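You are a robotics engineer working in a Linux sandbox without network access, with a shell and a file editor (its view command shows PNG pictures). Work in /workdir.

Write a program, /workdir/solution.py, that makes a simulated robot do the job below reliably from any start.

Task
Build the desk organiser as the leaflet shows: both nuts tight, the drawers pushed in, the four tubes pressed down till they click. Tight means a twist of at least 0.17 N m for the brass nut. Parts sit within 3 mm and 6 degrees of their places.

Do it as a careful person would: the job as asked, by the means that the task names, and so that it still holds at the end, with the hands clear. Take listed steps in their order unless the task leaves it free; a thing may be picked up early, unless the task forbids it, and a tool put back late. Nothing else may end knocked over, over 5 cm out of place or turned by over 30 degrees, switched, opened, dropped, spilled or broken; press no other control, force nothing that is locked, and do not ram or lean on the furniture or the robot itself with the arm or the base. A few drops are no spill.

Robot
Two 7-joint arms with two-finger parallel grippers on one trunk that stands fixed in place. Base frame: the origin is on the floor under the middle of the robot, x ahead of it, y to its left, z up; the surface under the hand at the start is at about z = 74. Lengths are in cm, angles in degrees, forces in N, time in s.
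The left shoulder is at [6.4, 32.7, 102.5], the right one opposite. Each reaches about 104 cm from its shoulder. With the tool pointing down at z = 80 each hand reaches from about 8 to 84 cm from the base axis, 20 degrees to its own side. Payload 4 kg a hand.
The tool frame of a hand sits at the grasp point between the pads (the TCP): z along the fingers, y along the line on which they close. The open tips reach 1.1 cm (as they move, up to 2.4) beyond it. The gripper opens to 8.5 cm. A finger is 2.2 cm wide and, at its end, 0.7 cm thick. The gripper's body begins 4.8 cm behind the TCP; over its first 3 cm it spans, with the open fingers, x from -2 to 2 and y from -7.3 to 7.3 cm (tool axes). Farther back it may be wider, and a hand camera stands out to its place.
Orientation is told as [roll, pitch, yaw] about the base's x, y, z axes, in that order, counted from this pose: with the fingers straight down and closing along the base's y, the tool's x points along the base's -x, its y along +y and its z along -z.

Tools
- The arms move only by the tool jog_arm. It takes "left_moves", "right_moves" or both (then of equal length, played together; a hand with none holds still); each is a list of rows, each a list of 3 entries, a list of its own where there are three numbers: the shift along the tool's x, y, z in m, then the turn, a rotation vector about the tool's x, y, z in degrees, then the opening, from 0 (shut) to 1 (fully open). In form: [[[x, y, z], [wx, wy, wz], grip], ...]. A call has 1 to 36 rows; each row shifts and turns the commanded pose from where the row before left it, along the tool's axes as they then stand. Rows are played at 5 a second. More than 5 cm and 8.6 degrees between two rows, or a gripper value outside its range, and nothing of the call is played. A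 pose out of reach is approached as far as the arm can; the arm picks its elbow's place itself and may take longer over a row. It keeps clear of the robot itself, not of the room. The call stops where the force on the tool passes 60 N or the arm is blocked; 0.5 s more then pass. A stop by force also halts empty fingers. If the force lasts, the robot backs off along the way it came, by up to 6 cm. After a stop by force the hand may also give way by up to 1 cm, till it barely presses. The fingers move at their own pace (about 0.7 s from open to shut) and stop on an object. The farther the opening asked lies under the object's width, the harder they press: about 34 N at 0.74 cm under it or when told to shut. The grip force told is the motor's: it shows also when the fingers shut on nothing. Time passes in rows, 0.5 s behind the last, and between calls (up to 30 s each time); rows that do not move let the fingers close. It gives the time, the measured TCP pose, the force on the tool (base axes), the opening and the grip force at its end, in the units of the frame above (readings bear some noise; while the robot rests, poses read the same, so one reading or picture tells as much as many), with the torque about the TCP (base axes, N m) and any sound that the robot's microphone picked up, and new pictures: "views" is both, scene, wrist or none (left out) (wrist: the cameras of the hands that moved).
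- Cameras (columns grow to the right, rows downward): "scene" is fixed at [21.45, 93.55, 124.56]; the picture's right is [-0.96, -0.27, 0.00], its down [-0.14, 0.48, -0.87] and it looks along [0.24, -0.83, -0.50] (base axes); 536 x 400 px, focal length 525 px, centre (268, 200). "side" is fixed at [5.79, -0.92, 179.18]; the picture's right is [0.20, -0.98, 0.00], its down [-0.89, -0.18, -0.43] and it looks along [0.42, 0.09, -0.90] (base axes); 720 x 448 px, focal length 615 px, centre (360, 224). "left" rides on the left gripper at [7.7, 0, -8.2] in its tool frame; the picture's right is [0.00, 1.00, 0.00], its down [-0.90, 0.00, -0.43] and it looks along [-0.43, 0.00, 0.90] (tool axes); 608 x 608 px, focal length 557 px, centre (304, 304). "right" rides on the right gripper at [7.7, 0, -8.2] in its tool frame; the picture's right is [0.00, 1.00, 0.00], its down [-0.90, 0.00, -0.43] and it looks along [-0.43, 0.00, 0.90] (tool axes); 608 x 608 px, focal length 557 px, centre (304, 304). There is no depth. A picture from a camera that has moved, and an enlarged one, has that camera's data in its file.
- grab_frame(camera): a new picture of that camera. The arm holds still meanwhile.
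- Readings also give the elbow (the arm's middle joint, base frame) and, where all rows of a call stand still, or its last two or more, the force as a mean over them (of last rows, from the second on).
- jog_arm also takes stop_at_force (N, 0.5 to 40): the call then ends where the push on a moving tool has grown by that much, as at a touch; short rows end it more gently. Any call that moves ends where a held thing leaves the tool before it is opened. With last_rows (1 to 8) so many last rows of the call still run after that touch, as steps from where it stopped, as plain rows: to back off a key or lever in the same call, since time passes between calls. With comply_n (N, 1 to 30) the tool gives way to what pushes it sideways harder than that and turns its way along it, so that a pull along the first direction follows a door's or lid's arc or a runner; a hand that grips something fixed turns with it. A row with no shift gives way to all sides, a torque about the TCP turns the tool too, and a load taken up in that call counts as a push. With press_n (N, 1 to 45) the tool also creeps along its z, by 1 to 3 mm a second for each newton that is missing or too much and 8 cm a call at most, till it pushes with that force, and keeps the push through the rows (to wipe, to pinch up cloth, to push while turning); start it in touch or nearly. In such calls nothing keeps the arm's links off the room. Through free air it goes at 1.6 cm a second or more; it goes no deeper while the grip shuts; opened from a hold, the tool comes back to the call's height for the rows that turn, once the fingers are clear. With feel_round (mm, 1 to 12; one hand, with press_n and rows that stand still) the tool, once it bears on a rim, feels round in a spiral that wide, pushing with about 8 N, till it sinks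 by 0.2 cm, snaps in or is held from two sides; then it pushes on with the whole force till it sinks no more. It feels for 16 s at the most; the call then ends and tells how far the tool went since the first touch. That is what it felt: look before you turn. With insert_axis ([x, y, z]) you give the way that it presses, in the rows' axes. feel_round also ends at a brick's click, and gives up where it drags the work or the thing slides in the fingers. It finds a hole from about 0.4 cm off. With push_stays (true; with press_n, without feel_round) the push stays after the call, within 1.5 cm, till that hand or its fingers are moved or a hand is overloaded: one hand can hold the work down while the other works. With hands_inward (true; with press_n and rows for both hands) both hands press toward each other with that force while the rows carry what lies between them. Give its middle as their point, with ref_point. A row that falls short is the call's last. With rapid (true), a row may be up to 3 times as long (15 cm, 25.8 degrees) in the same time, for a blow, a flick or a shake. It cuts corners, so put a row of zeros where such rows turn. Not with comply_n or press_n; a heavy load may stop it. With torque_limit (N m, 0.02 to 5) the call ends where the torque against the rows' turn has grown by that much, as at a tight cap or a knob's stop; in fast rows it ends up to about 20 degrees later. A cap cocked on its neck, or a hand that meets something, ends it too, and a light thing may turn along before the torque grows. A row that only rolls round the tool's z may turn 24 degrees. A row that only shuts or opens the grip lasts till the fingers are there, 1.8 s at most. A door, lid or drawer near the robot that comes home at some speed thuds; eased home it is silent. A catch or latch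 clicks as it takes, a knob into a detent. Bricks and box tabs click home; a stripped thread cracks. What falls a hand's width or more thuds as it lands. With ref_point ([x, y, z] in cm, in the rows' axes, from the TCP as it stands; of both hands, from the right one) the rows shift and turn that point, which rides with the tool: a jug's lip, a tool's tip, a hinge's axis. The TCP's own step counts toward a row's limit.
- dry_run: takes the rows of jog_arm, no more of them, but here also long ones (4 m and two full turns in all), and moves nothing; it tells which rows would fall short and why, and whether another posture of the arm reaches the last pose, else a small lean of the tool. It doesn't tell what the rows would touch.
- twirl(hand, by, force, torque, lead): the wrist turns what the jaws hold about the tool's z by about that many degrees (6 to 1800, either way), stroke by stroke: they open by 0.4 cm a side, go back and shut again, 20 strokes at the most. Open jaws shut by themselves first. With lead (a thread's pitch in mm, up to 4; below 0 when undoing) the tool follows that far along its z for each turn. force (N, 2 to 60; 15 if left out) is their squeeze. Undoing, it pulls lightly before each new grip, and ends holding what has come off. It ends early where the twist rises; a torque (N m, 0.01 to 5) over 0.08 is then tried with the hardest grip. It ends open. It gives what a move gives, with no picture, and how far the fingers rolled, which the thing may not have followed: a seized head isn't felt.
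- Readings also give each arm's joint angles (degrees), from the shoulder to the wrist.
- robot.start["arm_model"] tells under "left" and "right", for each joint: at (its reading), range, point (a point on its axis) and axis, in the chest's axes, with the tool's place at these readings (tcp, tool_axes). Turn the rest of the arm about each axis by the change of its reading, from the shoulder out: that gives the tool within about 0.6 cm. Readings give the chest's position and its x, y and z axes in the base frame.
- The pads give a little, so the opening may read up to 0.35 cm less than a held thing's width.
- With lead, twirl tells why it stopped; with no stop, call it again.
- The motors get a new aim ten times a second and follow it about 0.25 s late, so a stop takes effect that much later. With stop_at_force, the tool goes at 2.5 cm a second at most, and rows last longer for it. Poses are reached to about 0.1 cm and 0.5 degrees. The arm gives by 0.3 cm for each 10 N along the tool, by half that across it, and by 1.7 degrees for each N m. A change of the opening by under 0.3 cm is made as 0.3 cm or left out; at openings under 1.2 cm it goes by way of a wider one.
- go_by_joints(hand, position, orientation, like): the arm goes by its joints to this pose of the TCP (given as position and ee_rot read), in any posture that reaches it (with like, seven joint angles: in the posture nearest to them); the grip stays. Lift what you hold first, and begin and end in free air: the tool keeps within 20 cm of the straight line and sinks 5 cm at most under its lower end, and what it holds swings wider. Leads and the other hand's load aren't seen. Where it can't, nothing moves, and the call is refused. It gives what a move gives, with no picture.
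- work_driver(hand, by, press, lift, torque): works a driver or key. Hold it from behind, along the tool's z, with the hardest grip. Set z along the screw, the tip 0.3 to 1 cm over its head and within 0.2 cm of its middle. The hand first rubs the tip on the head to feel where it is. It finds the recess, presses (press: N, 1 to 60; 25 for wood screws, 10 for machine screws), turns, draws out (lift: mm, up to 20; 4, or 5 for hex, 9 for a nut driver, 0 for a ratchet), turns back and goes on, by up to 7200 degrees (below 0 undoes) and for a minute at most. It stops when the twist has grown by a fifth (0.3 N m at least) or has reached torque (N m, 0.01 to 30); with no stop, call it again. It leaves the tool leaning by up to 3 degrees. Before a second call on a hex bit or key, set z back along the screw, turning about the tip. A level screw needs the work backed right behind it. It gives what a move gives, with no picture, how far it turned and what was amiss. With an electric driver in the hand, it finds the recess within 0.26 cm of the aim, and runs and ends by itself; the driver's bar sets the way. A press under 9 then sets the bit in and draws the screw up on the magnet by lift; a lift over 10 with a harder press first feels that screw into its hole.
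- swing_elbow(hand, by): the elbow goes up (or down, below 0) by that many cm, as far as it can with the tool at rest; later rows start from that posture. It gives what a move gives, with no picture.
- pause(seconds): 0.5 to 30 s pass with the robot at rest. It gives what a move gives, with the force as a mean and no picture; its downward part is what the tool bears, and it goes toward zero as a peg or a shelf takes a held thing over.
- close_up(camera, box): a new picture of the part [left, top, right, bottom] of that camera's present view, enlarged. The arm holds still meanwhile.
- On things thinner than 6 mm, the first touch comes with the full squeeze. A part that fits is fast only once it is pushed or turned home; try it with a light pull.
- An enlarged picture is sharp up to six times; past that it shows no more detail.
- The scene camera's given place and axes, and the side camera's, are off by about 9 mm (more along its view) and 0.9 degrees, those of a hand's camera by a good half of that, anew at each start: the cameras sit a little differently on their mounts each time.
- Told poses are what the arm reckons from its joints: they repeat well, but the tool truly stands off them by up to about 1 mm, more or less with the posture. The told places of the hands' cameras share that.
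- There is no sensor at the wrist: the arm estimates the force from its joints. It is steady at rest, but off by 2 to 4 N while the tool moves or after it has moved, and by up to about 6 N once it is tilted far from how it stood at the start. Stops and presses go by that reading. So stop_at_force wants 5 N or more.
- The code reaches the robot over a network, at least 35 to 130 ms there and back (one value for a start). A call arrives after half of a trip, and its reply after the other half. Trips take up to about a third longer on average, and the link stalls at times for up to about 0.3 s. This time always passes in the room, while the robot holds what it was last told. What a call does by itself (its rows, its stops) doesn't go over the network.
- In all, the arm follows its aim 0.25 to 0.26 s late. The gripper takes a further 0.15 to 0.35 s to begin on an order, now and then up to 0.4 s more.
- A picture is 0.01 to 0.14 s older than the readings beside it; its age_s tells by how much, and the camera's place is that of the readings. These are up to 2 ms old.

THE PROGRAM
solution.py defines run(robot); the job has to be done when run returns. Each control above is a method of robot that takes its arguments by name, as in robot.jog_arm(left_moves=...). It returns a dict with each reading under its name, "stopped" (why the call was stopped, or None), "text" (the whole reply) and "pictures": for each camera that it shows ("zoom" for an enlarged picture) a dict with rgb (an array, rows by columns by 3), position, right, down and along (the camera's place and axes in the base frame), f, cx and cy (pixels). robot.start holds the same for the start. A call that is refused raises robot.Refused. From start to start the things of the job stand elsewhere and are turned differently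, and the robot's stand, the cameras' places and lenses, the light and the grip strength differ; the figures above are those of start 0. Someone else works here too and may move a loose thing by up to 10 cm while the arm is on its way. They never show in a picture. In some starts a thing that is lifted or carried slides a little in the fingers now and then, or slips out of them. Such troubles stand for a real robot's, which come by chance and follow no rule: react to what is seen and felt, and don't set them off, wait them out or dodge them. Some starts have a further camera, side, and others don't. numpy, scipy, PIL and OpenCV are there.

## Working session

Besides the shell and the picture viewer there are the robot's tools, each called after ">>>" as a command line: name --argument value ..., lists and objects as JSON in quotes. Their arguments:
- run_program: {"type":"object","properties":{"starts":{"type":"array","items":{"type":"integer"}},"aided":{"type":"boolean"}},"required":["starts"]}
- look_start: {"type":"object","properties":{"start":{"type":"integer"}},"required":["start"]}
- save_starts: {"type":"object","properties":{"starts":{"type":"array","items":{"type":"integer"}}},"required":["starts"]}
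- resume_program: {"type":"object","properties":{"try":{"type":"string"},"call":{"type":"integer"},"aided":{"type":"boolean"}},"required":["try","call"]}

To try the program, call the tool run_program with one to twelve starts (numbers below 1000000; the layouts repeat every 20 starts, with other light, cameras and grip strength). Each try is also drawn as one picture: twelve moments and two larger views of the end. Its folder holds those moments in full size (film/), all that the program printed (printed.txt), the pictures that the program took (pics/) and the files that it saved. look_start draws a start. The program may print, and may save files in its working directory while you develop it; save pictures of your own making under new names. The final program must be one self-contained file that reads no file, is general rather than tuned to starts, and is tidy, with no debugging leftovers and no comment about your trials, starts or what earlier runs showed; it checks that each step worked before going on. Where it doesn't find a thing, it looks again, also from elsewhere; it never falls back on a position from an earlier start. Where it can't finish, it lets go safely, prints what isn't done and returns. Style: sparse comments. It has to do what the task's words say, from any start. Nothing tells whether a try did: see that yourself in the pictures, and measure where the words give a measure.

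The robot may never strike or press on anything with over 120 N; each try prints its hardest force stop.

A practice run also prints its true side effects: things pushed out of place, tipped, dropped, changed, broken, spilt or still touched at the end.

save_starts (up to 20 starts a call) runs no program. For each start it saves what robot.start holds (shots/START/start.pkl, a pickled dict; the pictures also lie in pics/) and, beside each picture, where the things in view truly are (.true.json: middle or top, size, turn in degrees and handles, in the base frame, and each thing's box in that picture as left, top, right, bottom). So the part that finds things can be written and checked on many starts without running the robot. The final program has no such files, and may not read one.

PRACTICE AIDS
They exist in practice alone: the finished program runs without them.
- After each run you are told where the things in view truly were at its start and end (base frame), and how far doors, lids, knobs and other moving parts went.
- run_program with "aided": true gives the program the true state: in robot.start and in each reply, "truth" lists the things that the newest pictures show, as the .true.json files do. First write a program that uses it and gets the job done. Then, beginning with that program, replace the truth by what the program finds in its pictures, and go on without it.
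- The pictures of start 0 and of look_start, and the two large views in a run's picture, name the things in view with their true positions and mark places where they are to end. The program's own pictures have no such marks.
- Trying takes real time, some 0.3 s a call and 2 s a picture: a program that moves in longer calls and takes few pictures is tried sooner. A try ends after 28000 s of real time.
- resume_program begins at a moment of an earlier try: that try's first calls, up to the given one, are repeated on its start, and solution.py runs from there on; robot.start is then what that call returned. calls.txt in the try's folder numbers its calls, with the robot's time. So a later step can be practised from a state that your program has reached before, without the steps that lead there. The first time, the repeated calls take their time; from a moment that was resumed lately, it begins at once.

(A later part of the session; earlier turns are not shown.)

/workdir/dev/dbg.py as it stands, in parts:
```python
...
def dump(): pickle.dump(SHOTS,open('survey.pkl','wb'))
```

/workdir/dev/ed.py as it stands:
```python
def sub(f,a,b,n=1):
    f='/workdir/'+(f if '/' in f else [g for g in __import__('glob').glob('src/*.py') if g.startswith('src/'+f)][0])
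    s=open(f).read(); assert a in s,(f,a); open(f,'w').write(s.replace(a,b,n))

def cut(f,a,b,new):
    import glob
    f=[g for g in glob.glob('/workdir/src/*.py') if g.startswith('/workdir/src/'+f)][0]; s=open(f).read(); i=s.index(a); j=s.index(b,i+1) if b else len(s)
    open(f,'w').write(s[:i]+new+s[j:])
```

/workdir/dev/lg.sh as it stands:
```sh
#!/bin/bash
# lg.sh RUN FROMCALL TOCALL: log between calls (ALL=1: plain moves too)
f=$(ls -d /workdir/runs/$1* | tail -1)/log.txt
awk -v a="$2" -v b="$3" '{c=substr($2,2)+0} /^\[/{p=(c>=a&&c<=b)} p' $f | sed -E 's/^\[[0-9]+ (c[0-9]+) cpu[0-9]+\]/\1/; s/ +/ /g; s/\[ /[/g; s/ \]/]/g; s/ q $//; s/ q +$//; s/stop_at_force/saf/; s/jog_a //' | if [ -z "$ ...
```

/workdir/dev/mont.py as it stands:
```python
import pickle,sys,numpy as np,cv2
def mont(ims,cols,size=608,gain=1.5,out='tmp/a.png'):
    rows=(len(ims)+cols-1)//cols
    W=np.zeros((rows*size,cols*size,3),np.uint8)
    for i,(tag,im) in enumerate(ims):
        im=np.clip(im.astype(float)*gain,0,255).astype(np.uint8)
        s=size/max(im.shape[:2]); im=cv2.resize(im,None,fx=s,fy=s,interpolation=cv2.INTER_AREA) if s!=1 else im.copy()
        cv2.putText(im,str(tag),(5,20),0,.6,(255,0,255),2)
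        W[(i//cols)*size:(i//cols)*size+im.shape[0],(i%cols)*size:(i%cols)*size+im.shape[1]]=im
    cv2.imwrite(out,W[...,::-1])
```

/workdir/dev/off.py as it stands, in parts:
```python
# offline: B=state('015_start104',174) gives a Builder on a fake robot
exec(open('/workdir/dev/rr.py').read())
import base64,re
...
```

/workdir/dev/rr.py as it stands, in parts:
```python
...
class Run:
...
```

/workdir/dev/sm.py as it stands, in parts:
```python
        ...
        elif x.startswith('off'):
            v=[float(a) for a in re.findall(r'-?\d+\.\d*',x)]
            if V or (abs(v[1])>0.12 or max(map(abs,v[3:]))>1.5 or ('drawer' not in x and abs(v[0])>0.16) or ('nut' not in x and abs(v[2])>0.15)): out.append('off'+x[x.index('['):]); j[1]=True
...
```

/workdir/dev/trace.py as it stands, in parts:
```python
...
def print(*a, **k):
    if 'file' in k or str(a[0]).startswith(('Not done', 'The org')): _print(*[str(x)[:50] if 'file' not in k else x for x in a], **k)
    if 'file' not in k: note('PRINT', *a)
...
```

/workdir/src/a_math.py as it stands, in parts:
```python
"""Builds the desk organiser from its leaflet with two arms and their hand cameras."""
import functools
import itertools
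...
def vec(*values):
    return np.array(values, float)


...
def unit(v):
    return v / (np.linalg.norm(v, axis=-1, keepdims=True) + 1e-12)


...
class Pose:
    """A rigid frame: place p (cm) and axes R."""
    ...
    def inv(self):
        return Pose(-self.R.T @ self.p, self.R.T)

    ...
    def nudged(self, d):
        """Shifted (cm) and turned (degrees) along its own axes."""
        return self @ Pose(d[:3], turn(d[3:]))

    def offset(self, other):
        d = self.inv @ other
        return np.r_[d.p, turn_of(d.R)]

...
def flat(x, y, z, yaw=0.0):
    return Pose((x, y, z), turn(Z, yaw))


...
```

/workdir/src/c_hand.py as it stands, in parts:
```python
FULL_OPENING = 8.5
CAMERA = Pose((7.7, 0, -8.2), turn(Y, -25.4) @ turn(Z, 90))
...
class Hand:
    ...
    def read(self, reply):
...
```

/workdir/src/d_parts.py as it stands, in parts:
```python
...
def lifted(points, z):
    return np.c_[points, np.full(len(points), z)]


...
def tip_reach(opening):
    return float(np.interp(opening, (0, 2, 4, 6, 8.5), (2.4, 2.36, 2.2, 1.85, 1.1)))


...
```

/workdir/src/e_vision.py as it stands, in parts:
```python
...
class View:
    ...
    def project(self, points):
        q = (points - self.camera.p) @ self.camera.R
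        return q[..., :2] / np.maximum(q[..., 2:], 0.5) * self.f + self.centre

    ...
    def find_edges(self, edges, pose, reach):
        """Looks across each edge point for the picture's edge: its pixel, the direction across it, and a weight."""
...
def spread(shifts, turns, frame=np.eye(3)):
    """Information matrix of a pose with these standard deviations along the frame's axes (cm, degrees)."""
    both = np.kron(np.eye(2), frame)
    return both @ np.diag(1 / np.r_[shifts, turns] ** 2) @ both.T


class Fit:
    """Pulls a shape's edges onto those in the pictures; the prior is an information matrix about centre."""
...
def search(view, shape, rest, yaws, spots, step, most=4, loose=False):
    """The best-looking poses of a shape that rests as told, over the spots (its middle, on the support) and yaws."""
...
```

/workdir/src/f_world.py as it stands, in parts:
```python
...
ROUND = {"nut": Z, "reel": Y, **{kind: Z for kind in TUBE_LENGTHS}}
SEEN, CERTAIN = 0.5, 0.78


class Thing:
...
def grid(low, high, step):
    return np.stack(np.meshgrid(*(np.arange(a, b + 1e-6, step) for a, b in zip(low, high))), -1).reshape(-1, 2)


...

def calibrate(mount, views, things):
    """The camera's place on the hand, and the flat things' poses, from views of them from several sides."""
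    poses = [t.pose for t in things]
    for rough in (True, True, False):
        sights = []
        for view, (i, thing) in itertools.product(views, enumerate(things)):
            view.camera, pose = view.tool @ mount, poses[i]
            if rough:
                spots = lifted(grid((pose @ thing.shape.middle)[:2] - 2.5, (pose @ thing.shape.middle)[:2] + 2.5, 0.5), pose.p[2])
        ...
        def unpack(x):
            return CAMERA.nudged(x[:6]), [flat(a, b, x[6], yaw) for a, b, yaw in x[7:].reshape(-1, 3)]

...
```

View /workdir/tmp/a.png

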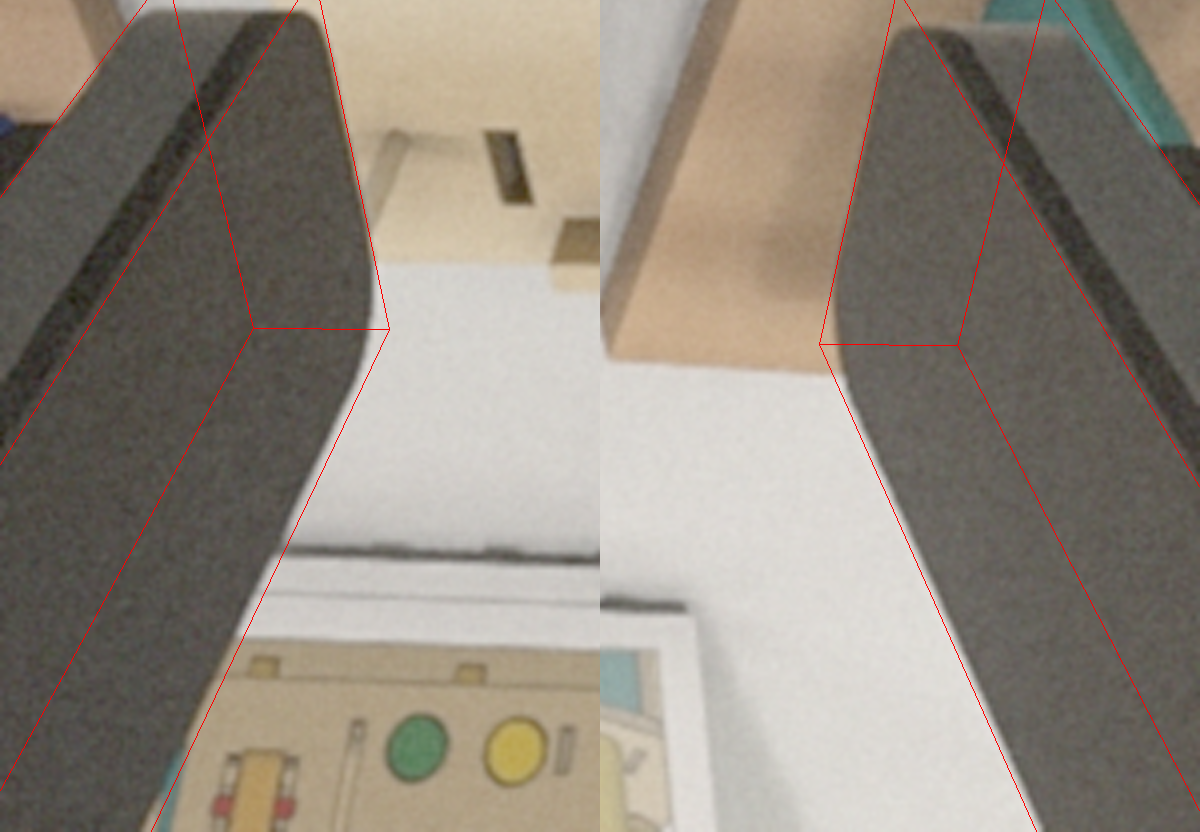

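```bash
cd /workdir && cat > tmp/e1.py <<'E'
exec(open('dev/ed.py').read())
cut('f','def calibrate(mount',None,'''def pad_outline(opening):
    """Edge rows along the silhouette of both fingertips, as the hand's camera sees them."""
    h, tip, rows = opening / 2, tip_reach(opening), []
    for side, (a, b) in itertools.product((1, -1), PAD_LINES):
        a, b = (vec(x, side * (h + y), tip + z) for x, y, z in (a, b))
        rows += [np.r_[a + t * (b - a), unit(b - a), X, Z, 0] for t in np.linspace(0, 1, 8)]
    return np.array(rows)


def calibrate(mount, views, things):
    """The camera's place on the hand, and the flat things' poses, from the fingertips and from views from several sides."""
    poses, pads = [t.pose for t in things], pad_outline(FULL_OPENING)
    still = copy.copy(views[0])
    still.smooth = np.max([v.smooth for v in views], axis=0)
    for reach in (0, 25, 8, 4):
        sights, rough = [], reach in (0, 25)
        for view, (i, thing) in itertools.product(views, enumerate(things)):
            view.camera, pose = view.tool @ mount, poses[i]
            if rough:
                spots = lifted(grid((pose @ thing.shape.middle)[:2] - 2.5, (pose @ thing.shape.middle)[:2] + 2.5, 0.5), pose.p[2])
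                pose = next((p for _, p in search(view, thing.shape, Pose(), pose.yaw + vec(-1.5, 0, 1.5), spots, 0.5, 1)), pose)
            fit = Fit(thing.shape, pose, [view], spread((1, 1, 1), (1, 1, 2)), reach=0.5 if rough else 0.25)
            if fit.quality > 0.7 and fit.count > 120:
                noise = np.linalg.inv(fit.information) + np.diag([0.05] * 3 + [0.1] * 3) ** 2
                sights.append((view.tool, view.camera.inv @ fit.pose, i, np.linalg.cholesky(np.linalg.inv(noise)).T))
        still.camera = mount
        targets, normals, weights = still.find_edges(pads, Pose(), reach or 1)

        def unpack(x):
            return CAMERA.nudged(x[:6]), [flat(a, b, x[6], yaw) for a, b, yaw in x[7:].reshape(-1, 3)]

        def misses(x):
            still.camera, at = unpack(x)
            return np.concatenate([x[:6] / 0.8, (x[6:] - first[6:]) / 5,
                                   ((targets - still.project(pads[:, :3])) * normals).sum(1) * weights * bool(reach) / 2]
                                  + [w @ (tool @ still.camera @ seen).offset(at[i]) for tool, seen, i, w in sights])

        first = np.concatenate([CAMERA.offset(mount), poses[0].p[2:]] + [np.r_[p.p[:2], p.yaw] for p in poses])
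        x = least_squares(misses, first, loss="soft_l1", f_scale=1.5).x
        mount, poses = unpack(x)
    for view in views:
        view.camera = view.tool @ mount
    good = abs(misses(x)[len(x) + len(pads):]).reshape(-1, 6).max(1, initial=0) < 4
    return mount, poses, len({id(s[0]) for s, ok in zip(sights, good) if ok})
''')
sub('f','SEEN, CERTAIN = 0.5, 0.78\n','''SEEN, CERTAIN = 0.5, 0.78
PAD_LINES = [((-1.1, 0, -0.5), (-1.1, 0, -2.2)), ((-0.6, 0, 0), (0.7, 0, 0)), ((1.1, 0.15, 0), (1.1, 0.55, 0))]
''')
sub('a','import functools','import copy\nimport functools')
E
python tmp/e1.py; cat > tmp/t.py <<'E'
exec(open('dev/rr.py').read())
import re
# dev: the table held at 74, fingers left out: pixel residuals of the pad lines
src=open('src/f_world.py').read(); src=src[src.index('def calibrate'):]
src=src.replace('flat(a, b, x[6], yaw)','flat(a, b, 74.0, yaw)').replace('* bool(reach) / 2','* 0').replace('def calibrate','def cal74').replace('(0, 25, 8, 4)','(8,4)')
exec(src)
DATA=[]
for d in sorted(glob.glob('runs/01[56]*')):
  R=Run(d); log=open(d+'/log.txt').read().split('\n')
  for i,l in enumerate(log):
    if ' CAL ' in l:
      ns=[int(re.search(r'look (\d+)',k)[1]) for k in log[:i] if ' look ' in k][-4:]
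      a=[float(x) for x in re.findall(r'-?\d+\.\d*',l[l.index("['"):])]
      vs=[R.view(n) for n in ns]; things=[Thing('floor',flat(a[0],a[1],74,a[3])),Thing('deck',flat(a[5],a[6],74,a[8]))]
      if a[2]<73: things[0].pose=flat(61.45,1,74)
      m,poses,ok=cal74(Pose(*R.t['mounts'][vs[0].side][:2]),vs,things)
      still=copy.copy(vs[0]); still.smooth=np.max([v.smooth for v in vs],0); still.camera=m
      pads=pad_outline(8.5); t,nm,w=still.find_edges(pads,Pose(),25)
      r=((t-still.project(pads[:,:3]))*nm).sum(1).reshape(6,8)
      print(d[-8:],vs[0].side[0],ok,np.median(r,1).round(1),'slope',(r[:,-2:].mean(1)-r[:,:2].mean(1)).round(1), R.t['views'][ns[0]]['width'])
      DATA.append((d,ns,[(t.kind,t.pose.p,t.pose.R) for t in things],m.p,m.R))
pickle.dump(DATA,open('tmp/cal.pkl','wb'))
E
cat dev/lib.py | head -8; python tmp/t.py
```

```text
import glob,pickle,sys,time,json
sys.path.insert(0,'/workdir/dev')
from mont import mont
exec(''.join(open(f).read() for f in sorted(glob.glob('/workdir/src/*.py'))))
np.set_printoptions(precision=2,suppress=True,linewidth=200)
def overlay(view,items,blockers=(),up=2,gain=1.4):
    im=cv2.resize(np.clip(view.rgb*gain,0,255).astype(np.uint8),None,fx=up,fy=up,interpolation=cv2.INTER_CUBIC)
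    for shape,pose in items:
start101 l 4 [ 0.1  0.1 -8.8  2.2  1.8 -8.8] slope [-0.1  0.1  0.2  0.2 -1.7  0.2] 8.51
start101 r 4 [  2.7  -2.5 -10.   -0.6   0.1 -10.2] slope [ 0.3  2.6  0.2 -0.2  0.1  0.1] 8.51
start102 l 4 [  2.4  -2.9 -11.6   0.1  -0.2 -10.8] slope [ 0.2  6.2  0.3 -0.1 -0.7 -0. ] 8.52
start102 r 4 [  2.2  -1.1  -9.   -0.2   0.1 -10.6] slope [ 0.4 -0.   0.  -0.2  0.3  0. ] 8.52
start103 l 4 [ 4.1 -0.1 -6.7  0.3 -0.  -9.1] slope [ 0.6  3.3  0.2 -0.2 -0.1  0. ] 8.53
start103 r 4 [  4.    4.2 -12.2  -2.4   1.2 -12.8] slope [-2.6  0.1  0.1 -2.4  1.1  0.1] 8.53
start104 l 4 [  0.5  -0.1 -10.3   2.    2.  -10.7] slope [-4.2  0.   0.1 -5.   0.4  0.1] 8.53
start104 r 4 [ 2.5 -0.  -8.9  0.7 -0.8 -9.6] slope [ 0.3 -2.3 -0.  -0.1  0.1  0.2] 8.53
start106 l 4 [  1.    1.1 -10.4   2.1  -2.4 -10.9] slope [ 0.  -0.1  0.3  0.1 -0.3  0.2] 8.53
start106 r 4 [  1.    1.9 -12.1  -0.6  -1.5 -12.7] slope [  0.   -2.3 -18.8  -0.4   1.1  -0. ] 8.53
start117 l 4 [ 1.1  0.3 -9.9  2.6 -1.  -9. ] slope [ 0.1 -0.8 -0.2  0.2  1.1  0. ] 8.51
start117 r 4 [ -1.6  -0.6 -11.2   3.4   2.5  -8.7] slope [-0.5  0.6 -0.1  0.4 -2.6  0.2] 8.51
start123 l 4 [ 1.  -0.5 -9.5  2.3 -1.5 -9.7] slope [-0.1 -1.2  0.1  0.3  0.1  0. ] 8.5
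start123 r 4 [  0.9   1.3 -10.4  -0.3   0.1  -9.6] slope [-0.1 -0.2  0.  -0.1 -0.8  0.2] 8.5
start124 l 4 [ 0.3 -0.  -8.6  2.  -0.  -8.9] slope [-0.  -0.  -0.   0.2 -1.8  0.1] 8.51
start124 r 4 [ 2.   0.9 -8.3  0.  -1.1 -7.9] slope [ 0.2  1.8  0.2 -0.1  0.   0.1] 8.51
```

```bash
cd /workdir && python - <<'E'
exec(open('dev/ed.py').read())
cut('f','PAD_LINES = ','\n','PAD_LINES = [((-1.07, 0.015, -0.6), (-1.07, 0.015, -2.2)), ((-0.5, 0, 0), (0.55, 0, 0)), ((1.01, 0.2, -0.21), (1.01, 0.55, -0.21))]')
E
cat > tmp/t2.py <<'E'
exec(open('dev/rr.py').read())
D=[]
for d,ns,th,p,Rm in pickle.load(open('tmp/cal.pkl','rb')):
  R=Run(d); vs=[R.view(n) for n in ns]; m74=Pose(p,Rm)
  things=[Thing(k,Pose(p+(0.5,0.4,0.5),r)) for k,p,r in th]
  m,poses,ok=calibrate(CAMERA,vs,things)
  still=copy.copy(vs[0]); still.smooth=np.max([v.smooth for v in vs],0); still.camera=m
  pads=pad_outline(8.5); t,nm,w=still.find_edges(pads,Pose(),4)
  r=((t-still.project(pads[:,:3]))*nm).sum(1).reshape(6,8)
  D.append(np.r_[m.p-m74.p,poses[0].p[2]-74,np.median(r,1)])
  print(d[-8:],vs[0].side[0],ok,m.p-m74.p,poses[1].p,np.median(r,1).round(1))
print(np.mean(D,0),np.std(D,0))
E
python tmp/t2.py
```

```text
start101 l 4 [-0.02  0.03  0.02] [45.02  1.01 73.98] [-0.6 -0.5  0.3 -0.5 -0.5  0.4]
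start101 r 4 [-0.01 -0.04  0.03] [44.98  1.06 73.97] [-0.4  0.4  0.4 -0.6 -0.4  0.3]
start102 l 4 [-0.02 -0.05  0.05] [50.02  1.04 73.95] [-0.5  0.5  0.4 -0.6 -0.5  0.4]
start102 r 4 [-0.01 -0.   -0.  ] [49.95  1.03 74.  ] [-0.6  0.   0.5 -0.7  0.   0.3]
start103 l 4 [-0.06 -0.01 -0.  ] [44.9   1.1  73.97] [-0.3 -0.   0.5 -0.6 -0.5  0.3]
start103 r 4 [ 0.01 -0.07  0.03] [45.    1.1  73.98] [-0.5  0.6  0.6 -0.7  0.6  0.4]
start104 l 4 [-0.02  0.03  0.02] [40.   11.03 73.98] [-0.5 -0.5  0.3 -0.5  0.   0.4]
start104 r 4 [-0.04 -0.01  0.04] [39.95 11.   73.94] [-0.4 -0.5  0.4 -0.4 -0.5  0.3]
start106 l 4 [-0.03  0.02  0.05] [34.9  -7.45 73.94] [-0.5  0.5  0.4 -0.4  0.4  0.3]
start106 r 4 [ 0.03 -0.01  0.08] [34.98 -7.43 73.93] [-0.6 -0.2  0.3 -0.7  0.   0.3]
start117 l 4 [-0.04  0.    0.01] [35.01 -4.   73.98] [-0.5  0.4  0.2 -0.3 -0.   0.3]
start117 r 4 [-0.01  0.03  0.04] [34.92 -4.04 73.92] [-0.6 -0.1  0.1 -0.6 -0.   0.5]
start123 l 4 [-0.04  0.02  0.02] [44.95  1.   73.97] [-0.6  0.   0.4 -0.4  0.   0.3]
start123 r 4 [ 0.02 -0.04  0.01] [45.03  1.02 74.  ] [-0.6 -0.4  0.3 -0.6  0.4  0.3]
start124 l 4 [-0.02  0.03  0.02] [40.04 11.01 73.98] [-0.5  0.4  0.3 -0.5 -0.4  0.4]
start124 r 4 [-0.01 -0.04 -0.03] [40.02 11.01 74.02] [-0.5  0.4  0.4 -0.6  0.   0.3]
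[-0.02 -0.01  0.02 -0.03 -0.52  0.07  0.36 -0.55 -0.09  0.35] [0.02 0.03 0.03 0.03 0.09 0.39 0.12 0.11 0.34 0.06]
```

```bash
cd /workdir && python - <<'E'
exec(open('dev/ed.py').read())
sub('f','((-1.07, 0.015, -0.6), (-1.07, 0.015, -2.2))','((-1.07, 0.01, -0.6), (-1.07, 0.01, -2.2))')
sub('f','((1.01, 0.2, -0.21), (1.01, 0.55, -0.21))','((1.02, 0.2, -0.2), (1.02, 0.55, -0.2))')
E
python tmp/t2.py | tail -2; python dev/sm.py 016_start117 -n 30 | tail -n +9 | cut -c1-1200; grep -E "FIT.*find" runs/016_start106/log.txt | cut -c1-130 | sed -n '3,40p'
```

```text
start124 r 4 [-0.01 -0.04 -0.02] [40.02 11.01 74.01] [-0.2 -0.   0.2 -0.3 -0.2  0.1]
[-0.01 -0.01  0.04 -0.04 -0.18  0.09  0.18 -0.21 -0.13  0.15] [0.02 0.03 0.03 0.03 0.1  0.16 0.1  0.11 0.13 0.07]
   [c438] right drawer: pick(r y-139 t15 c1.03) place(r y-1 t15 c0.27) <193 SLID drawe s0.91 c0.94 n285> <194 base organ s0.61 c0.94 n792> !!c463 the drawer does not go into its bay | place(r y0 t15 c0.27) <221 base organ s0.63 c0.95 n795> <222 base organ s0.63 c0.95 n795> !!c484 the drawer does not go into its bay | place(r y2 t15 c0.27) <248 base organ s0.63 c0.95 n782> <249 base organ s0.64 c0.95 n781>
   [c541] yellow tube: pick(r y-66 t2 c0.27) PASS J <299 fit yello s0.50 c0.48 n87> !!c568 the yellow is not seen in the other hand | J !!c618 no loose yellow is to be seen | J J !!c664 no loose yellow is to be seen | REF J !!c710 no loose yellow is to be seen | J J !!c756 no loose yellow is to be seen | J J !!c802 no loose yellow is to be seen | REF J !!c848 no loose yellow is to be seen | !!c848 given up | setdown(r y-65 t0 c0.26) J
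[97 c51 cpu14]   FIT 2 find divider [5, 6, 11, 12] [51.47 12.51 75.33] y-0.2 t0.3 q0.91 s0.92 c0.95 n448 
[97 c51 cpu17]   FIT 3 find reel [5, 6, 11, 12] [39.01 14.51 76.89] y0.4 t0.2 q0.74 s0.97 c0.69 n261 
[97 c51 cpu21]   FIT 4 find wall [5, 6, 11, 12] [51.48 28.   75.36] y0.0 t0.1 q0.85 s0.86 c0.94 n530 
[97 c51 cpu21]   FIT 5 find wall [5, 6, 11, 12] [51.49 23.51 75.32] y0.1 t0.1 q0.84 s0.85 c0.92 n559 
[97 c51 cpu21]   FIT 6 find wall [5, 6, 11, 12] [51.49 18.99 75.32] y-0.1 t0.2 q0.84 s0.86 c0.89 n562 
[97 c51 cpu24]   FIT 7 find cheek [5, 6, 11, 12] [40.   23.5  75.31] y0.3 t0.1 q0.92 s0.93 c0.96 n423 
[97 c51 cpu24]   FIT 8 find cheek [5, 6, 11, 12] [40.   27.98 75.31] y-0.0 t0.2 q0.91 s0.92 c0.95 n351 
[97 c51 cpu33]   FIT 9 find drawer [5, 6, 11, 12] [ 41.57 -31.91  75.15] y-169.4 t0.2 q0.96 s0.96 c0.94 n791 
[97 c51 cpu33]   FIT 10 find drawer [5, 6, 11, 12] [ 37.15 -46.93  75.2 ] y108.7 t0.2 q0.90 s0.91 c0.94 n808 
[97 c51 cpu33]   FIT 11 find blue [5, 6, 11, 12] [ 54.1  -28.99  75.17] y0.0 t0.3 q0.86 s0.87 c0.96 n297 
[97 c51 cpu33]   FIT 12 find pink [5, 6, 11, 12] [ 54.13 -40.25  75.16] y0.0 t0.1 q0.98 s0.99 c0.97 n317 
[97 c51 cpu36]   FIT 13 find green [5, 6, 11, 12] [ 61.54 -35.29  75.34] y-81.7 t89.9 q0.66 s0.90 c0.67 n240 
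[97 c51 cpu39]   FIT 14 find yellow [5, 6, 11, 12] [ 50.2  -52.7   75.38] y179.5 t90.2 q0.64 s0.75 c0.78 n270 
[97 c51 cpu41]   FIT 15 find nut [5, 6, 11, 12] [35.08 30.08 75.28] y0.0 t0.1 q0.82 s0.84 c0.94 n285 
[97 c51 cpu41]   FIT 16 find nut [5, 6, 11, 12] [50.46 31.49 75.21] y93.8 t90.0 q0.74 s0.77 c0.87 n290 
[497 c192 cpu59]   FIT 54 find nut [36, 37] [50.41 31.44 75.12] y-1.9 t90.4 q0.79 s0.81 c0.89 n273 
[577 c216 cpu91]   FIT 59 find nut [41] [34.86 -5.75 73.89] y-0.0 t1.4 q0.81 s0.83 c0.91 n152 
[579 c218 cpu91]   FIT 61 find nut [42] [34.78 -5.69 74.04] y-0.0 t1.0 q0.80 s0.82 c0.95 n160 
[1076 c367 cpu110]   FIT 106 find green [69, 70] [ 61.4  -35.36  75.31] y-167.0 t89.8 q0.74 s0.90 c0.75 n223 
[1088 c376 cpu112]   FIT 107 find green [71, 72] [ 61.4  -35.36  75.29] y-165.2 t89.7 q0.74 s0.89 c0.76 n207 
[1099 c385 cpu115]   FIT 108 find green [73, 74] [ 61.4  -35.36  75.31] y-170.4 t90.2 q0.75 s0.90 c0.76 n223 
[1118 c398 cpu117]   FIT 109 find green [75, 76] [ 61.39 -35.35  75.28] y-172.5 t90.4 q0.76 s0.92 c0.76 n225 
[1130 c407 cpu120]   FIT 110 find green [77, 78] [ 61.38 -35.37  75.26] y5.2 t89.7 q0.75 s0.90 c0.76 n209 
[1141 c416 cpu122]   FIT 111 find green [79, 80] [ 61.39 -35.35  75.24] y-162.6 t88.7 q0.71 s0.86 c0.75 n223 
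[1152 c425 cpu124]   FIT 112 find green [81, 82] [ 61.4  -35.36  75.27] y-163.6 t89.5 q0.75 s0.91 c0.76 n206 
```

```bash
cd /workdir && python - <<'E'
exec(open('dev/ed.py').read())
cut('f','PAD_LINES = ','\n','PAD_LINES = [((-1.07, 0.01, -0.6), (-1.07, 0.01, -2.2)), ((-0.5, 0, -0.04), (0.55, 0, -0.04)), ((1.02, 0.2, -0.24), (1.02, 0.55, -0.24))]')
E
python tmp/t2.py | tail -1; W=190 dev/lg.sh 016_start117 541 580 | head -40; python - <<'E'
exec(open('dev/rr.py').read())
R=Run('016_start106'); Q=Run('016_start117')
f=Q.t['fits']
mont([R.fit(13,-1,1,False),R.fit(106,0,1,False),R.fit(14,-2,1,False),Q.fit(298,-1,1,False),Q.fit(299,-1,1,False),('',Q.view(f[299]['views'][-1]).rgb)],3,460)
E
```

```text
[-0.01 -0.01 -0.   -0.   -0.21 -0.05  0.18 -0.23 -0.02  0.15] [0.02 0.03 0.03 0.03 0.1  0.16 0.1  0.12 0.11 0.07]
c541 FIT 293 base organiser [97] [51.89 -2.78 73.72] y1.6 t0.1 q0.96 s0.97 c0.94 n481 d[0.03 -0.01 0. -0.01 0.02 -0.]
c541 FIT 294 fit green [97] [49.2 0.04 80.08] y1.6 t1.4 q0.87 s0.94 c0.86 n135 d[0.09 -0.11 -0.04 -0.99 -0.93 0.]
c541 off green tube [0.09 -0.11 -0.04] [-0.99 -0.93 0.]
c541 === JOB yellow tube
c548 FIT 295 find yellow [98, 99] [57.21 -50.08 75.16] y20.8 t91.5 q0.84 s0.89 c0.86 n215 
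c548 PICK yellow right tool [56.65 -48.87 76.51] yaw -66 tilt 2 pt [0. 0. 1.3] w 2.95 cost 0.27
c552 FIT 296 refit yellow [100] [57.19 -50.01 75.17] y101.0 t90.0 q0.75 s0.82 c0.84 n161 d[0.02 0.02 0.08 0.06 1.54 0.]
c554 FIT 297 refit yellow [100, 101] [57.19 -50. 75.18] y132.6 t90.0 q0.73 s0.83 c0.80 n315 d[0.01 0. 0.01 0.06 -0.01 -0.01]
c556 ! r 6 {'saf': 8} [56.61 -48.8 76.52] [-0.1 -0.2 -65.1] F [-0.1 -0.1 2.2] w 4.61 0.1
c558 PASS right tool [41.07 -5.53 91.15] yaw -47 tilt 33 pt [0. 0. 1.3] w 2.95 cost 0.00 -> left tool [38.76 -2.35 92.67] yaw -27 tilt 33 pt [0. 0. 4.2] w 2.95 cost 0.00
c561 FIT 298 held yellow [102] [41.36 -5.67 89.31] y-65.2 t58.4 q0.73 s0.79 c0.85 n141 d[0.05 -0.01 0.04 -0.32 -0.51 0.03]
c561 in tool [0.02 0. 1.33] [0. -0.29 0.25] [0.79, 0.86, 0.6, 0.62, 0.64]
c564 go_by l 0 [42.69 20.05 108.01] [-19.9 -27.2 -27.4] F [1. -1. 1.1] w 3.92 0.0 q [1 0 6 110 144 -63 52] 
c568 FIT 299 fit yellow [103] [41.5 -5.87 89.32] y-12.2 t58.2 q0.25 s0.50 c0.48 n87 d[0.12 -0.08 -0.2 0.12 0.14 -0.]
c568 PRINT yellow tube: the yellow is not seen in the other hand
c569 ! pause l 0 {'seconds': 0.5} [37.27 0.96 98.06] [-19.3 -27.1 -27.2] F [0.3 -2.2 1.9] w 3.92 0.0 q [22 8 -15 122 146 -24 24] 
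c570 ! pause r 0 {'seconds': 0.5} [40.96 -5.55 91.09] [9.5 31.9 -47.5] F [-1.1 -1.9 0.6] w 2.95 31.4 q [-25 54 -74 102 -156 -51 -100] 
c576 go_by l 0 [36.97 25.46 108.01] [0.1 15. 10.1] F [0.5 -1.8 2.5] w 8.51 0.0 q [-36 23 -65 88 11 94 140] 
```

View /workdir/tmp/a.png

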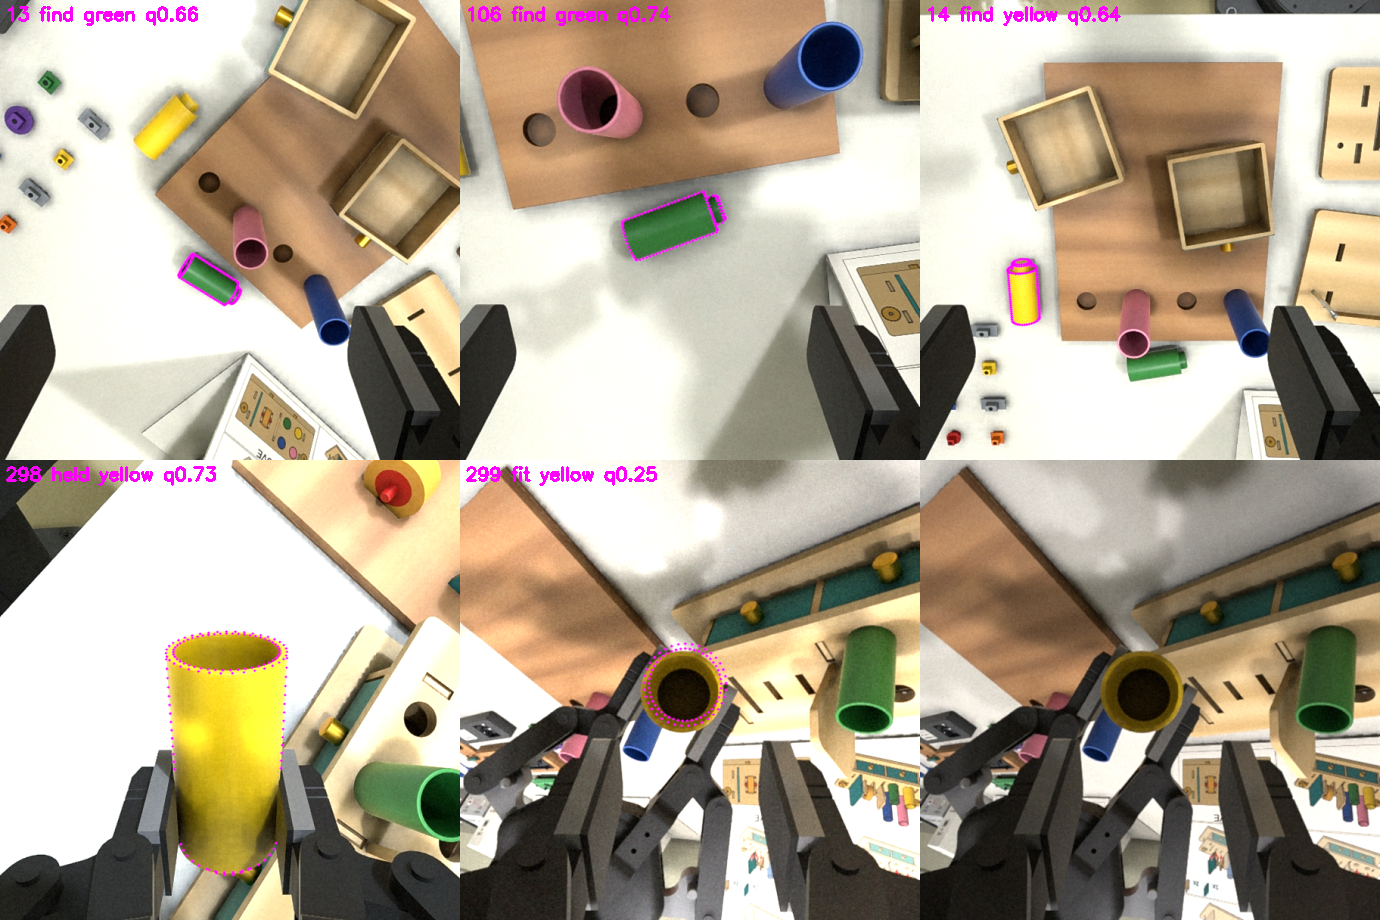

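```bash
cd /workdir && grep -E "FIT.*find nut" runs/016_start117/log.txt | cut -c1-130; ALL=1 W=170 dev/lg.sh 016_start117 221 300 | grep -vE "^c[0-9]+ (look|[lr] [0-9]+ )|dry" | head -50; ALL=1 W=150 dev/lg.sh 016_start117 279 289
```

```text
[106 c52 cpu44]   FIT 15 find nut [5, 6, 11, 12] [43.64 39.28 75.16] y-0.0 t179.9 q0.79 s0.81 c0.89 n343 
[106 c52 cpu44]   FIT 16 find nut [5, 6, 11, 12] [34.33 30.69 75.06] y0.0 t0.0 q0.73 s0.76 c0.88 n276 
[600 c231 cpu70]   FIT 107 find nut [39, 40] [43.44 39.22 75.63] y-0.0 t175.3 q0.75 s0.76 c0.93 n322 
[653 c237 cpu153]   FIT 110 find nut [41] [43.53 39.21 75.44] y0.2 t177.5 q0.74 s0.79 c0.86 n180 
[655 c239 cpu155]   FIT 112 find nut [42] [43.55 39.22 75.57] y0.0 t179.8 q0.73 s0.85 c0.79 n179 
[686 c260 cpu157]   FIT 114 find nut [44, 45] [34.75 -4.03 75.14] y-0.1 t172.1 q0.74 s0.75 c0.95 n324 
[738 c266 cpu224]   FIT 117 find nut [46] [34.63 -3.92 75.4 ] y-0.0 t178.5 q0.77 s0.85 c0.83 n181 
[751 c276 cpu226]   FIT 118 find nut [47, 48] [34.66 -4.13 75.39] y-0.0 t174.9 q0.71 s0.71 c0.94 n323 
[788 c280 cpu290]   FIT 120 find nut [49] [34.62 -3.9  75.33] y-0.1 t178.0 q0.80 s0.83 c0.88 n181 
[789 c282 cpu292]   FIT 123 find nut [50] [34.63 -3.85 75.36] y-0.1 t177.2 q0.73 s0.78 c0.85 n181 
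[813 c298 cpu294]   FIT 124 find nut [51, 52] [31.75  2.81 74.7 ] y-160.8 t88.4 q0.67 s0.76 c0.80 n321 
[846 c309 cpu297]   FIT 125 find nut [53, 54] [31.77  2.68 75.08] y18.9 t90.6 q0.75 s0.77 c0.89 n273 
c221 === JOB right nut
c231 FIT 107 find nut [39, 40] [43.44 39.22 75.63] y-0.0 t175.3 q0.75 s0.76 c0.93 n322 
c231 PICK nut left tool [44.31 40.15 76.69] yaw 42 tilt 51 pt [0. 0. 0.9] w 2.45 cost 3.14
c234 go_by l 0 [33.56 19.18 107.98] [-3.8 50.8 42.1] F [0.3 -1.8 -0.2] w 3.8 0.2 q [-22 25 -25 93 -27 99 137] 
c237 FIT 108 refit nut [41] [43.54 39.25 75.62] y45.0 t177.4 q0.67 s0.74 c0.83 n180 d[0.09 0.04 0.02 0.76 -1.94 -0.]
c237 FIT 109 refit nut [41] [43.54 39.25 75.62] y45.0 t177.4 q0.67 s0.74 c0.83 n180 d[0.09 0.04 0.02 0.76 -1.94 -0.]
c237 FIT 110 find nut [41] [43.53 39.21 75.44] y0.2 t177.5 q0.74 s0.79 c0.86 n180 
c239 FIT 111 refit nut [41, 42] [43.53 39.23 75.56] y45.0 t178.8 q0.69 s0.76 c0.82 n358 d[-0.02 0.01 0.06 0.62 -1.58 -0.]
c239 FIT 112 find nut [42] [43.55 39.22 75.57] y0.0 t179.8 q0.73 s0.85 c0.79 n179 
c241 ! l 6 {'saf': 8} [44.56 40.25 76.57] [-2.3 54.5 43.] F [0.9 -2.4 1.7] w 3.8 0.0
c243 SETDOWN left tool [35.28 -2.73 76.04] yaw 75 tilt 55 pt [0. 0. 0.9] w 2.45 cost 6.02
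c246 FIT 113 held nut [43] [34.86 -3.99 78.19] y74.7 t179.9 q0.70 s0.79 c0.81 n151 d[0. -0. -0. 0.05 -0.04 0.04]
c246 in tool [-0.71 -0. 2.26] [-0. 0.14 -0.] [0.79, 0.84, 0.7, 0.58, 0.53]
c248 ! l 5 {'saf': 7} [35.24 -2.7 76.51] [-0.4 55.4 74.4] F [1.8 -2.5 2.] w 2.48 31.4 q ['stopped in row 5 (left hand): FORCE']
c260 FIT 114 find nut [44, 45] [34.75 -4.03 75.14] y-0.1 t172.1 q0.74 s0.75 c0.95 n324 
c260 PICK nut right tool [35.39 -5.26 76.17] yaw -57 tilt 53 pt [0. 0. 0.9] w 2.45 cost 5.68
c263 go_by r 0 [35.51 -17.53 108.] [4.3 52.5 -56.8] F [-0.5 -3.8 1.2] w 3.8 0.1 q [-52 36 -69 98 -18 80 110] 
c266 FIT 115 refit nut [46] [34.75 -4. 75.07] y-60.3 t180.0 q0.42 s0.51 c0.76 n182 d[-0.04 -0.01 0.07 -2.75 -7.35 -0.01]
c266 FIT 116 refit nut [46] [34.75 -4. 75.07] y-60.3 t180.0 q0.42 s0.51 c0.76 n182 d[-0.04 -0.01 0.07 -2.75 -7.35 -0.01]
c266 FIT 117 find nut [46] [34.63 -3.92 75.4] y-0.0 t178.5 q0.77 s0.85 c0.83 n181 
c266 PRINT right nut: the nut lies otherwise than it seemed
c267 ! pause l 0 {'seconds': 0.5} [30.04 46.07 105.96] [0.1 -0.1 74.7] F [0.8 -0.2 0.1] w 3.76 0.1 q [-35 -4 -6 108 0 76 134] 
c268 ! pause r 0 {'seconds': 0.5} [37.82 -9.77 80.11] [4.5 52.6 -56.7] F [-0.2 -2.8 0.4] w 3.8 0.1 q [-29 66 -50 108 -6 41 120] 
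c276 FIT 118 find nut [47, 48] [34.66 -4.13 75.39] y-0.0 t174.9 q0.71 s0.71 c0.94 n323 
c276 PICK nut right tool [35.34 -5.41 76.34] yaw -55 tilt 56 pt [0. 0. 0.9] w 2.45 cost 4.56
c280 FIT 119 refit nut [49] [34.64 -3.97 75.55] y-60.1 t177.2 q0.75 s0.77 c0.89 n187 d[-0.14 -0.07 -0.16 -1.51 -1.67 0.]
c280 FIT 120 find nut [49] [34.62 -3.9 75.33] y-0.1 t178.0 q0.80 s0.83 c0.88 n181 
c282 FIT 121 refit nut [49, 50] [34.57 -3.75 75.07] y-60.1 t180.0 q0.58 s0.61 c0.86 n361 d[-0.24 -0.04 0.47 -1.64 -2.33 0.01]
c282 FIT 122 refit nut [50] [34.65 -3.92 75.57] y-60.1 t178.6 q0.69 s0.79 c0.79 n180 d[-0.04 -0.04 -0.02 -0.53 -1.49 -0.]
c282 FIT 123 find nut [50] [34.63 -3.85 75.36] y-0.1 t177.2 q0.73 s0.78 c0.85 n181 
c284 ! r 6 {'saf': 8} [35.38 -5.22 76.47] [2.2 59.1 -58.2] F [-1.3 -4.3 0.7] w 3.8 0.0
c286 SETDOWN right tool [34.93 -3.19 76.41] yaw -90 tilt 30 pt [0. 0. 0.9] w 2.45 cost 3.41
c288 ! r 23 [34.97 -3.22 85.92] [0.2 -30.3 -90.1] F [0.8 2. 0.7] w 0.0 24.1 q [53 45 -7 85 20 79 22] ['heard: thud', 'stopped in row 20 (right hand): the held thing left 
c288 PRINT right nut: the nut slipped out of the fingers
c289 ! pause l 0 {'seconds': 0.5} [30.04 46.06 105.96] [0.1 -0.1 74.7] F [0.4 -1.3 -0.1] w 3.76 0.1 q [-35 -4 -6 108 0 76 134] 
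c290 ! pause r 0 {'seconds': 0.5} [34.97 -3.21 85.93] [0.2 -30.3 -90.] F [0.8 1.6 0.4] w 0.0 24.8 q [53 45 -7 85 20 79 22] 
c298 FIT 124 find nut [51, 52] [31.75 2.81 74.7] y-160.8 t88.4 q0.67 s0.76 c0.80 n321 
c279 r 22 [37.92 -10.19 80.] [6.1 55.9 -54.9] F [0. -3.6 1.] w 3.8 0.1 q [-30 68 -49 107 -8 44 125] 
c280 look 49 right [37.92 -10.19 80.] y124.9 t124.0
c280 FIT 119 refit nut [49] [34.64 -3.97 75.55] y-60.1 t177.2 q0.75 s0.77 c0.89 n187 d[-0.14 -0.07 -0.16 -1.51 -1.67 0.]
c280 FIT 120 find nut [49] [34.62 -3.9 75.33] y-0.1 t178.0 q0.80 s0.83 c0.88 n181 
c281 r 2 [36.61 -7.42 78.06] [3.5 57.8 -57.1] F [-0.7 -4.9 1.4] w 3.8 0.2
c282 look 50 right [36.61 -7.42 78.06] y122.8 t122.2
c282 FIT 121 refit nut [49, 50] [34.57 -3.75 75.07] y-60.1 t180.0 q0.58 s0.61 c0.86 n361 d[-0.24 -0.04 0.47 -1.64 -2.33 0.01]
c282 FIT 122 refit nut [50] [34.65 -3.92 75.57] y-60.1 t178.6 q0.69 s0.79 c0.79 n180 d[-0.04 -0.04 -0.02 -0.53 -1.49 -0.]
c282 FIT 123 find nut [50] [34.63 -3.85 75.36] y-0.1 t177.2 q0.73 s0.78 c0.85 n181 
c283 r 1 [36.53 -7.19 77.79] [2.2 59. -58.2] F [-1.2 -5.2 0.8] w 3.8 0.1
c284 ! r 6 {'saf': 8} [35.38 -5.22 76.47] [2.2 59.1 -58.2] F [-1.3 -4.3 0.7] w 3.8 0.0
c285 r 1 [35.38 -5.22 76.45] [2.2 59. -58.2] F [-1.5 -4.2 0.7] w 2.45 30.5
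c286 r 3 [35.47 -5.28 78.02] [2.2 59. -58.2] F [-0.9 -4.4 0.7] w 2.45 30.8
c286 SETDOWN right tool [34.93 -3.19 76.41] yaw -90 tilt 30 pt [0. 0. 0.9] w 2.45 cost 3.41
c288 ! r 23 [34.97 -3.22 85.92] [0.2 -30.3 -90.1] F [0.8 2. 0.7] w 0.0 24.1 q [53 45 -7 85 20 79 22] ['heard: thud', 'stopped in row 20 (right hand): 
c288 PRINT right nut: the nut slipped out of the fingers
c289 ! pause l 0 {'seconds': 0.5} [30.04 46.06 105.96] [0.1 -0.1 74.7] F [0.4 -1.3 -0.1] w 3.76 0.1 q [-35 -4 -6 108 0 76 134] 
```

```bash
cd /workdir && python - <<'E'
exec(open('dev/rr.py').read())
Q=Run('016_start117'); R=Run('016_start106')
mont([Q.fit(i,-1,4) for i in (107,112,113,123,125)]+[Q.fit(i,-1,4) for i in (126,128,130)]+[R.fit(i,-1,4) for i in (55,57,58,61)],4,340)
E
```

```text
(no output)
```

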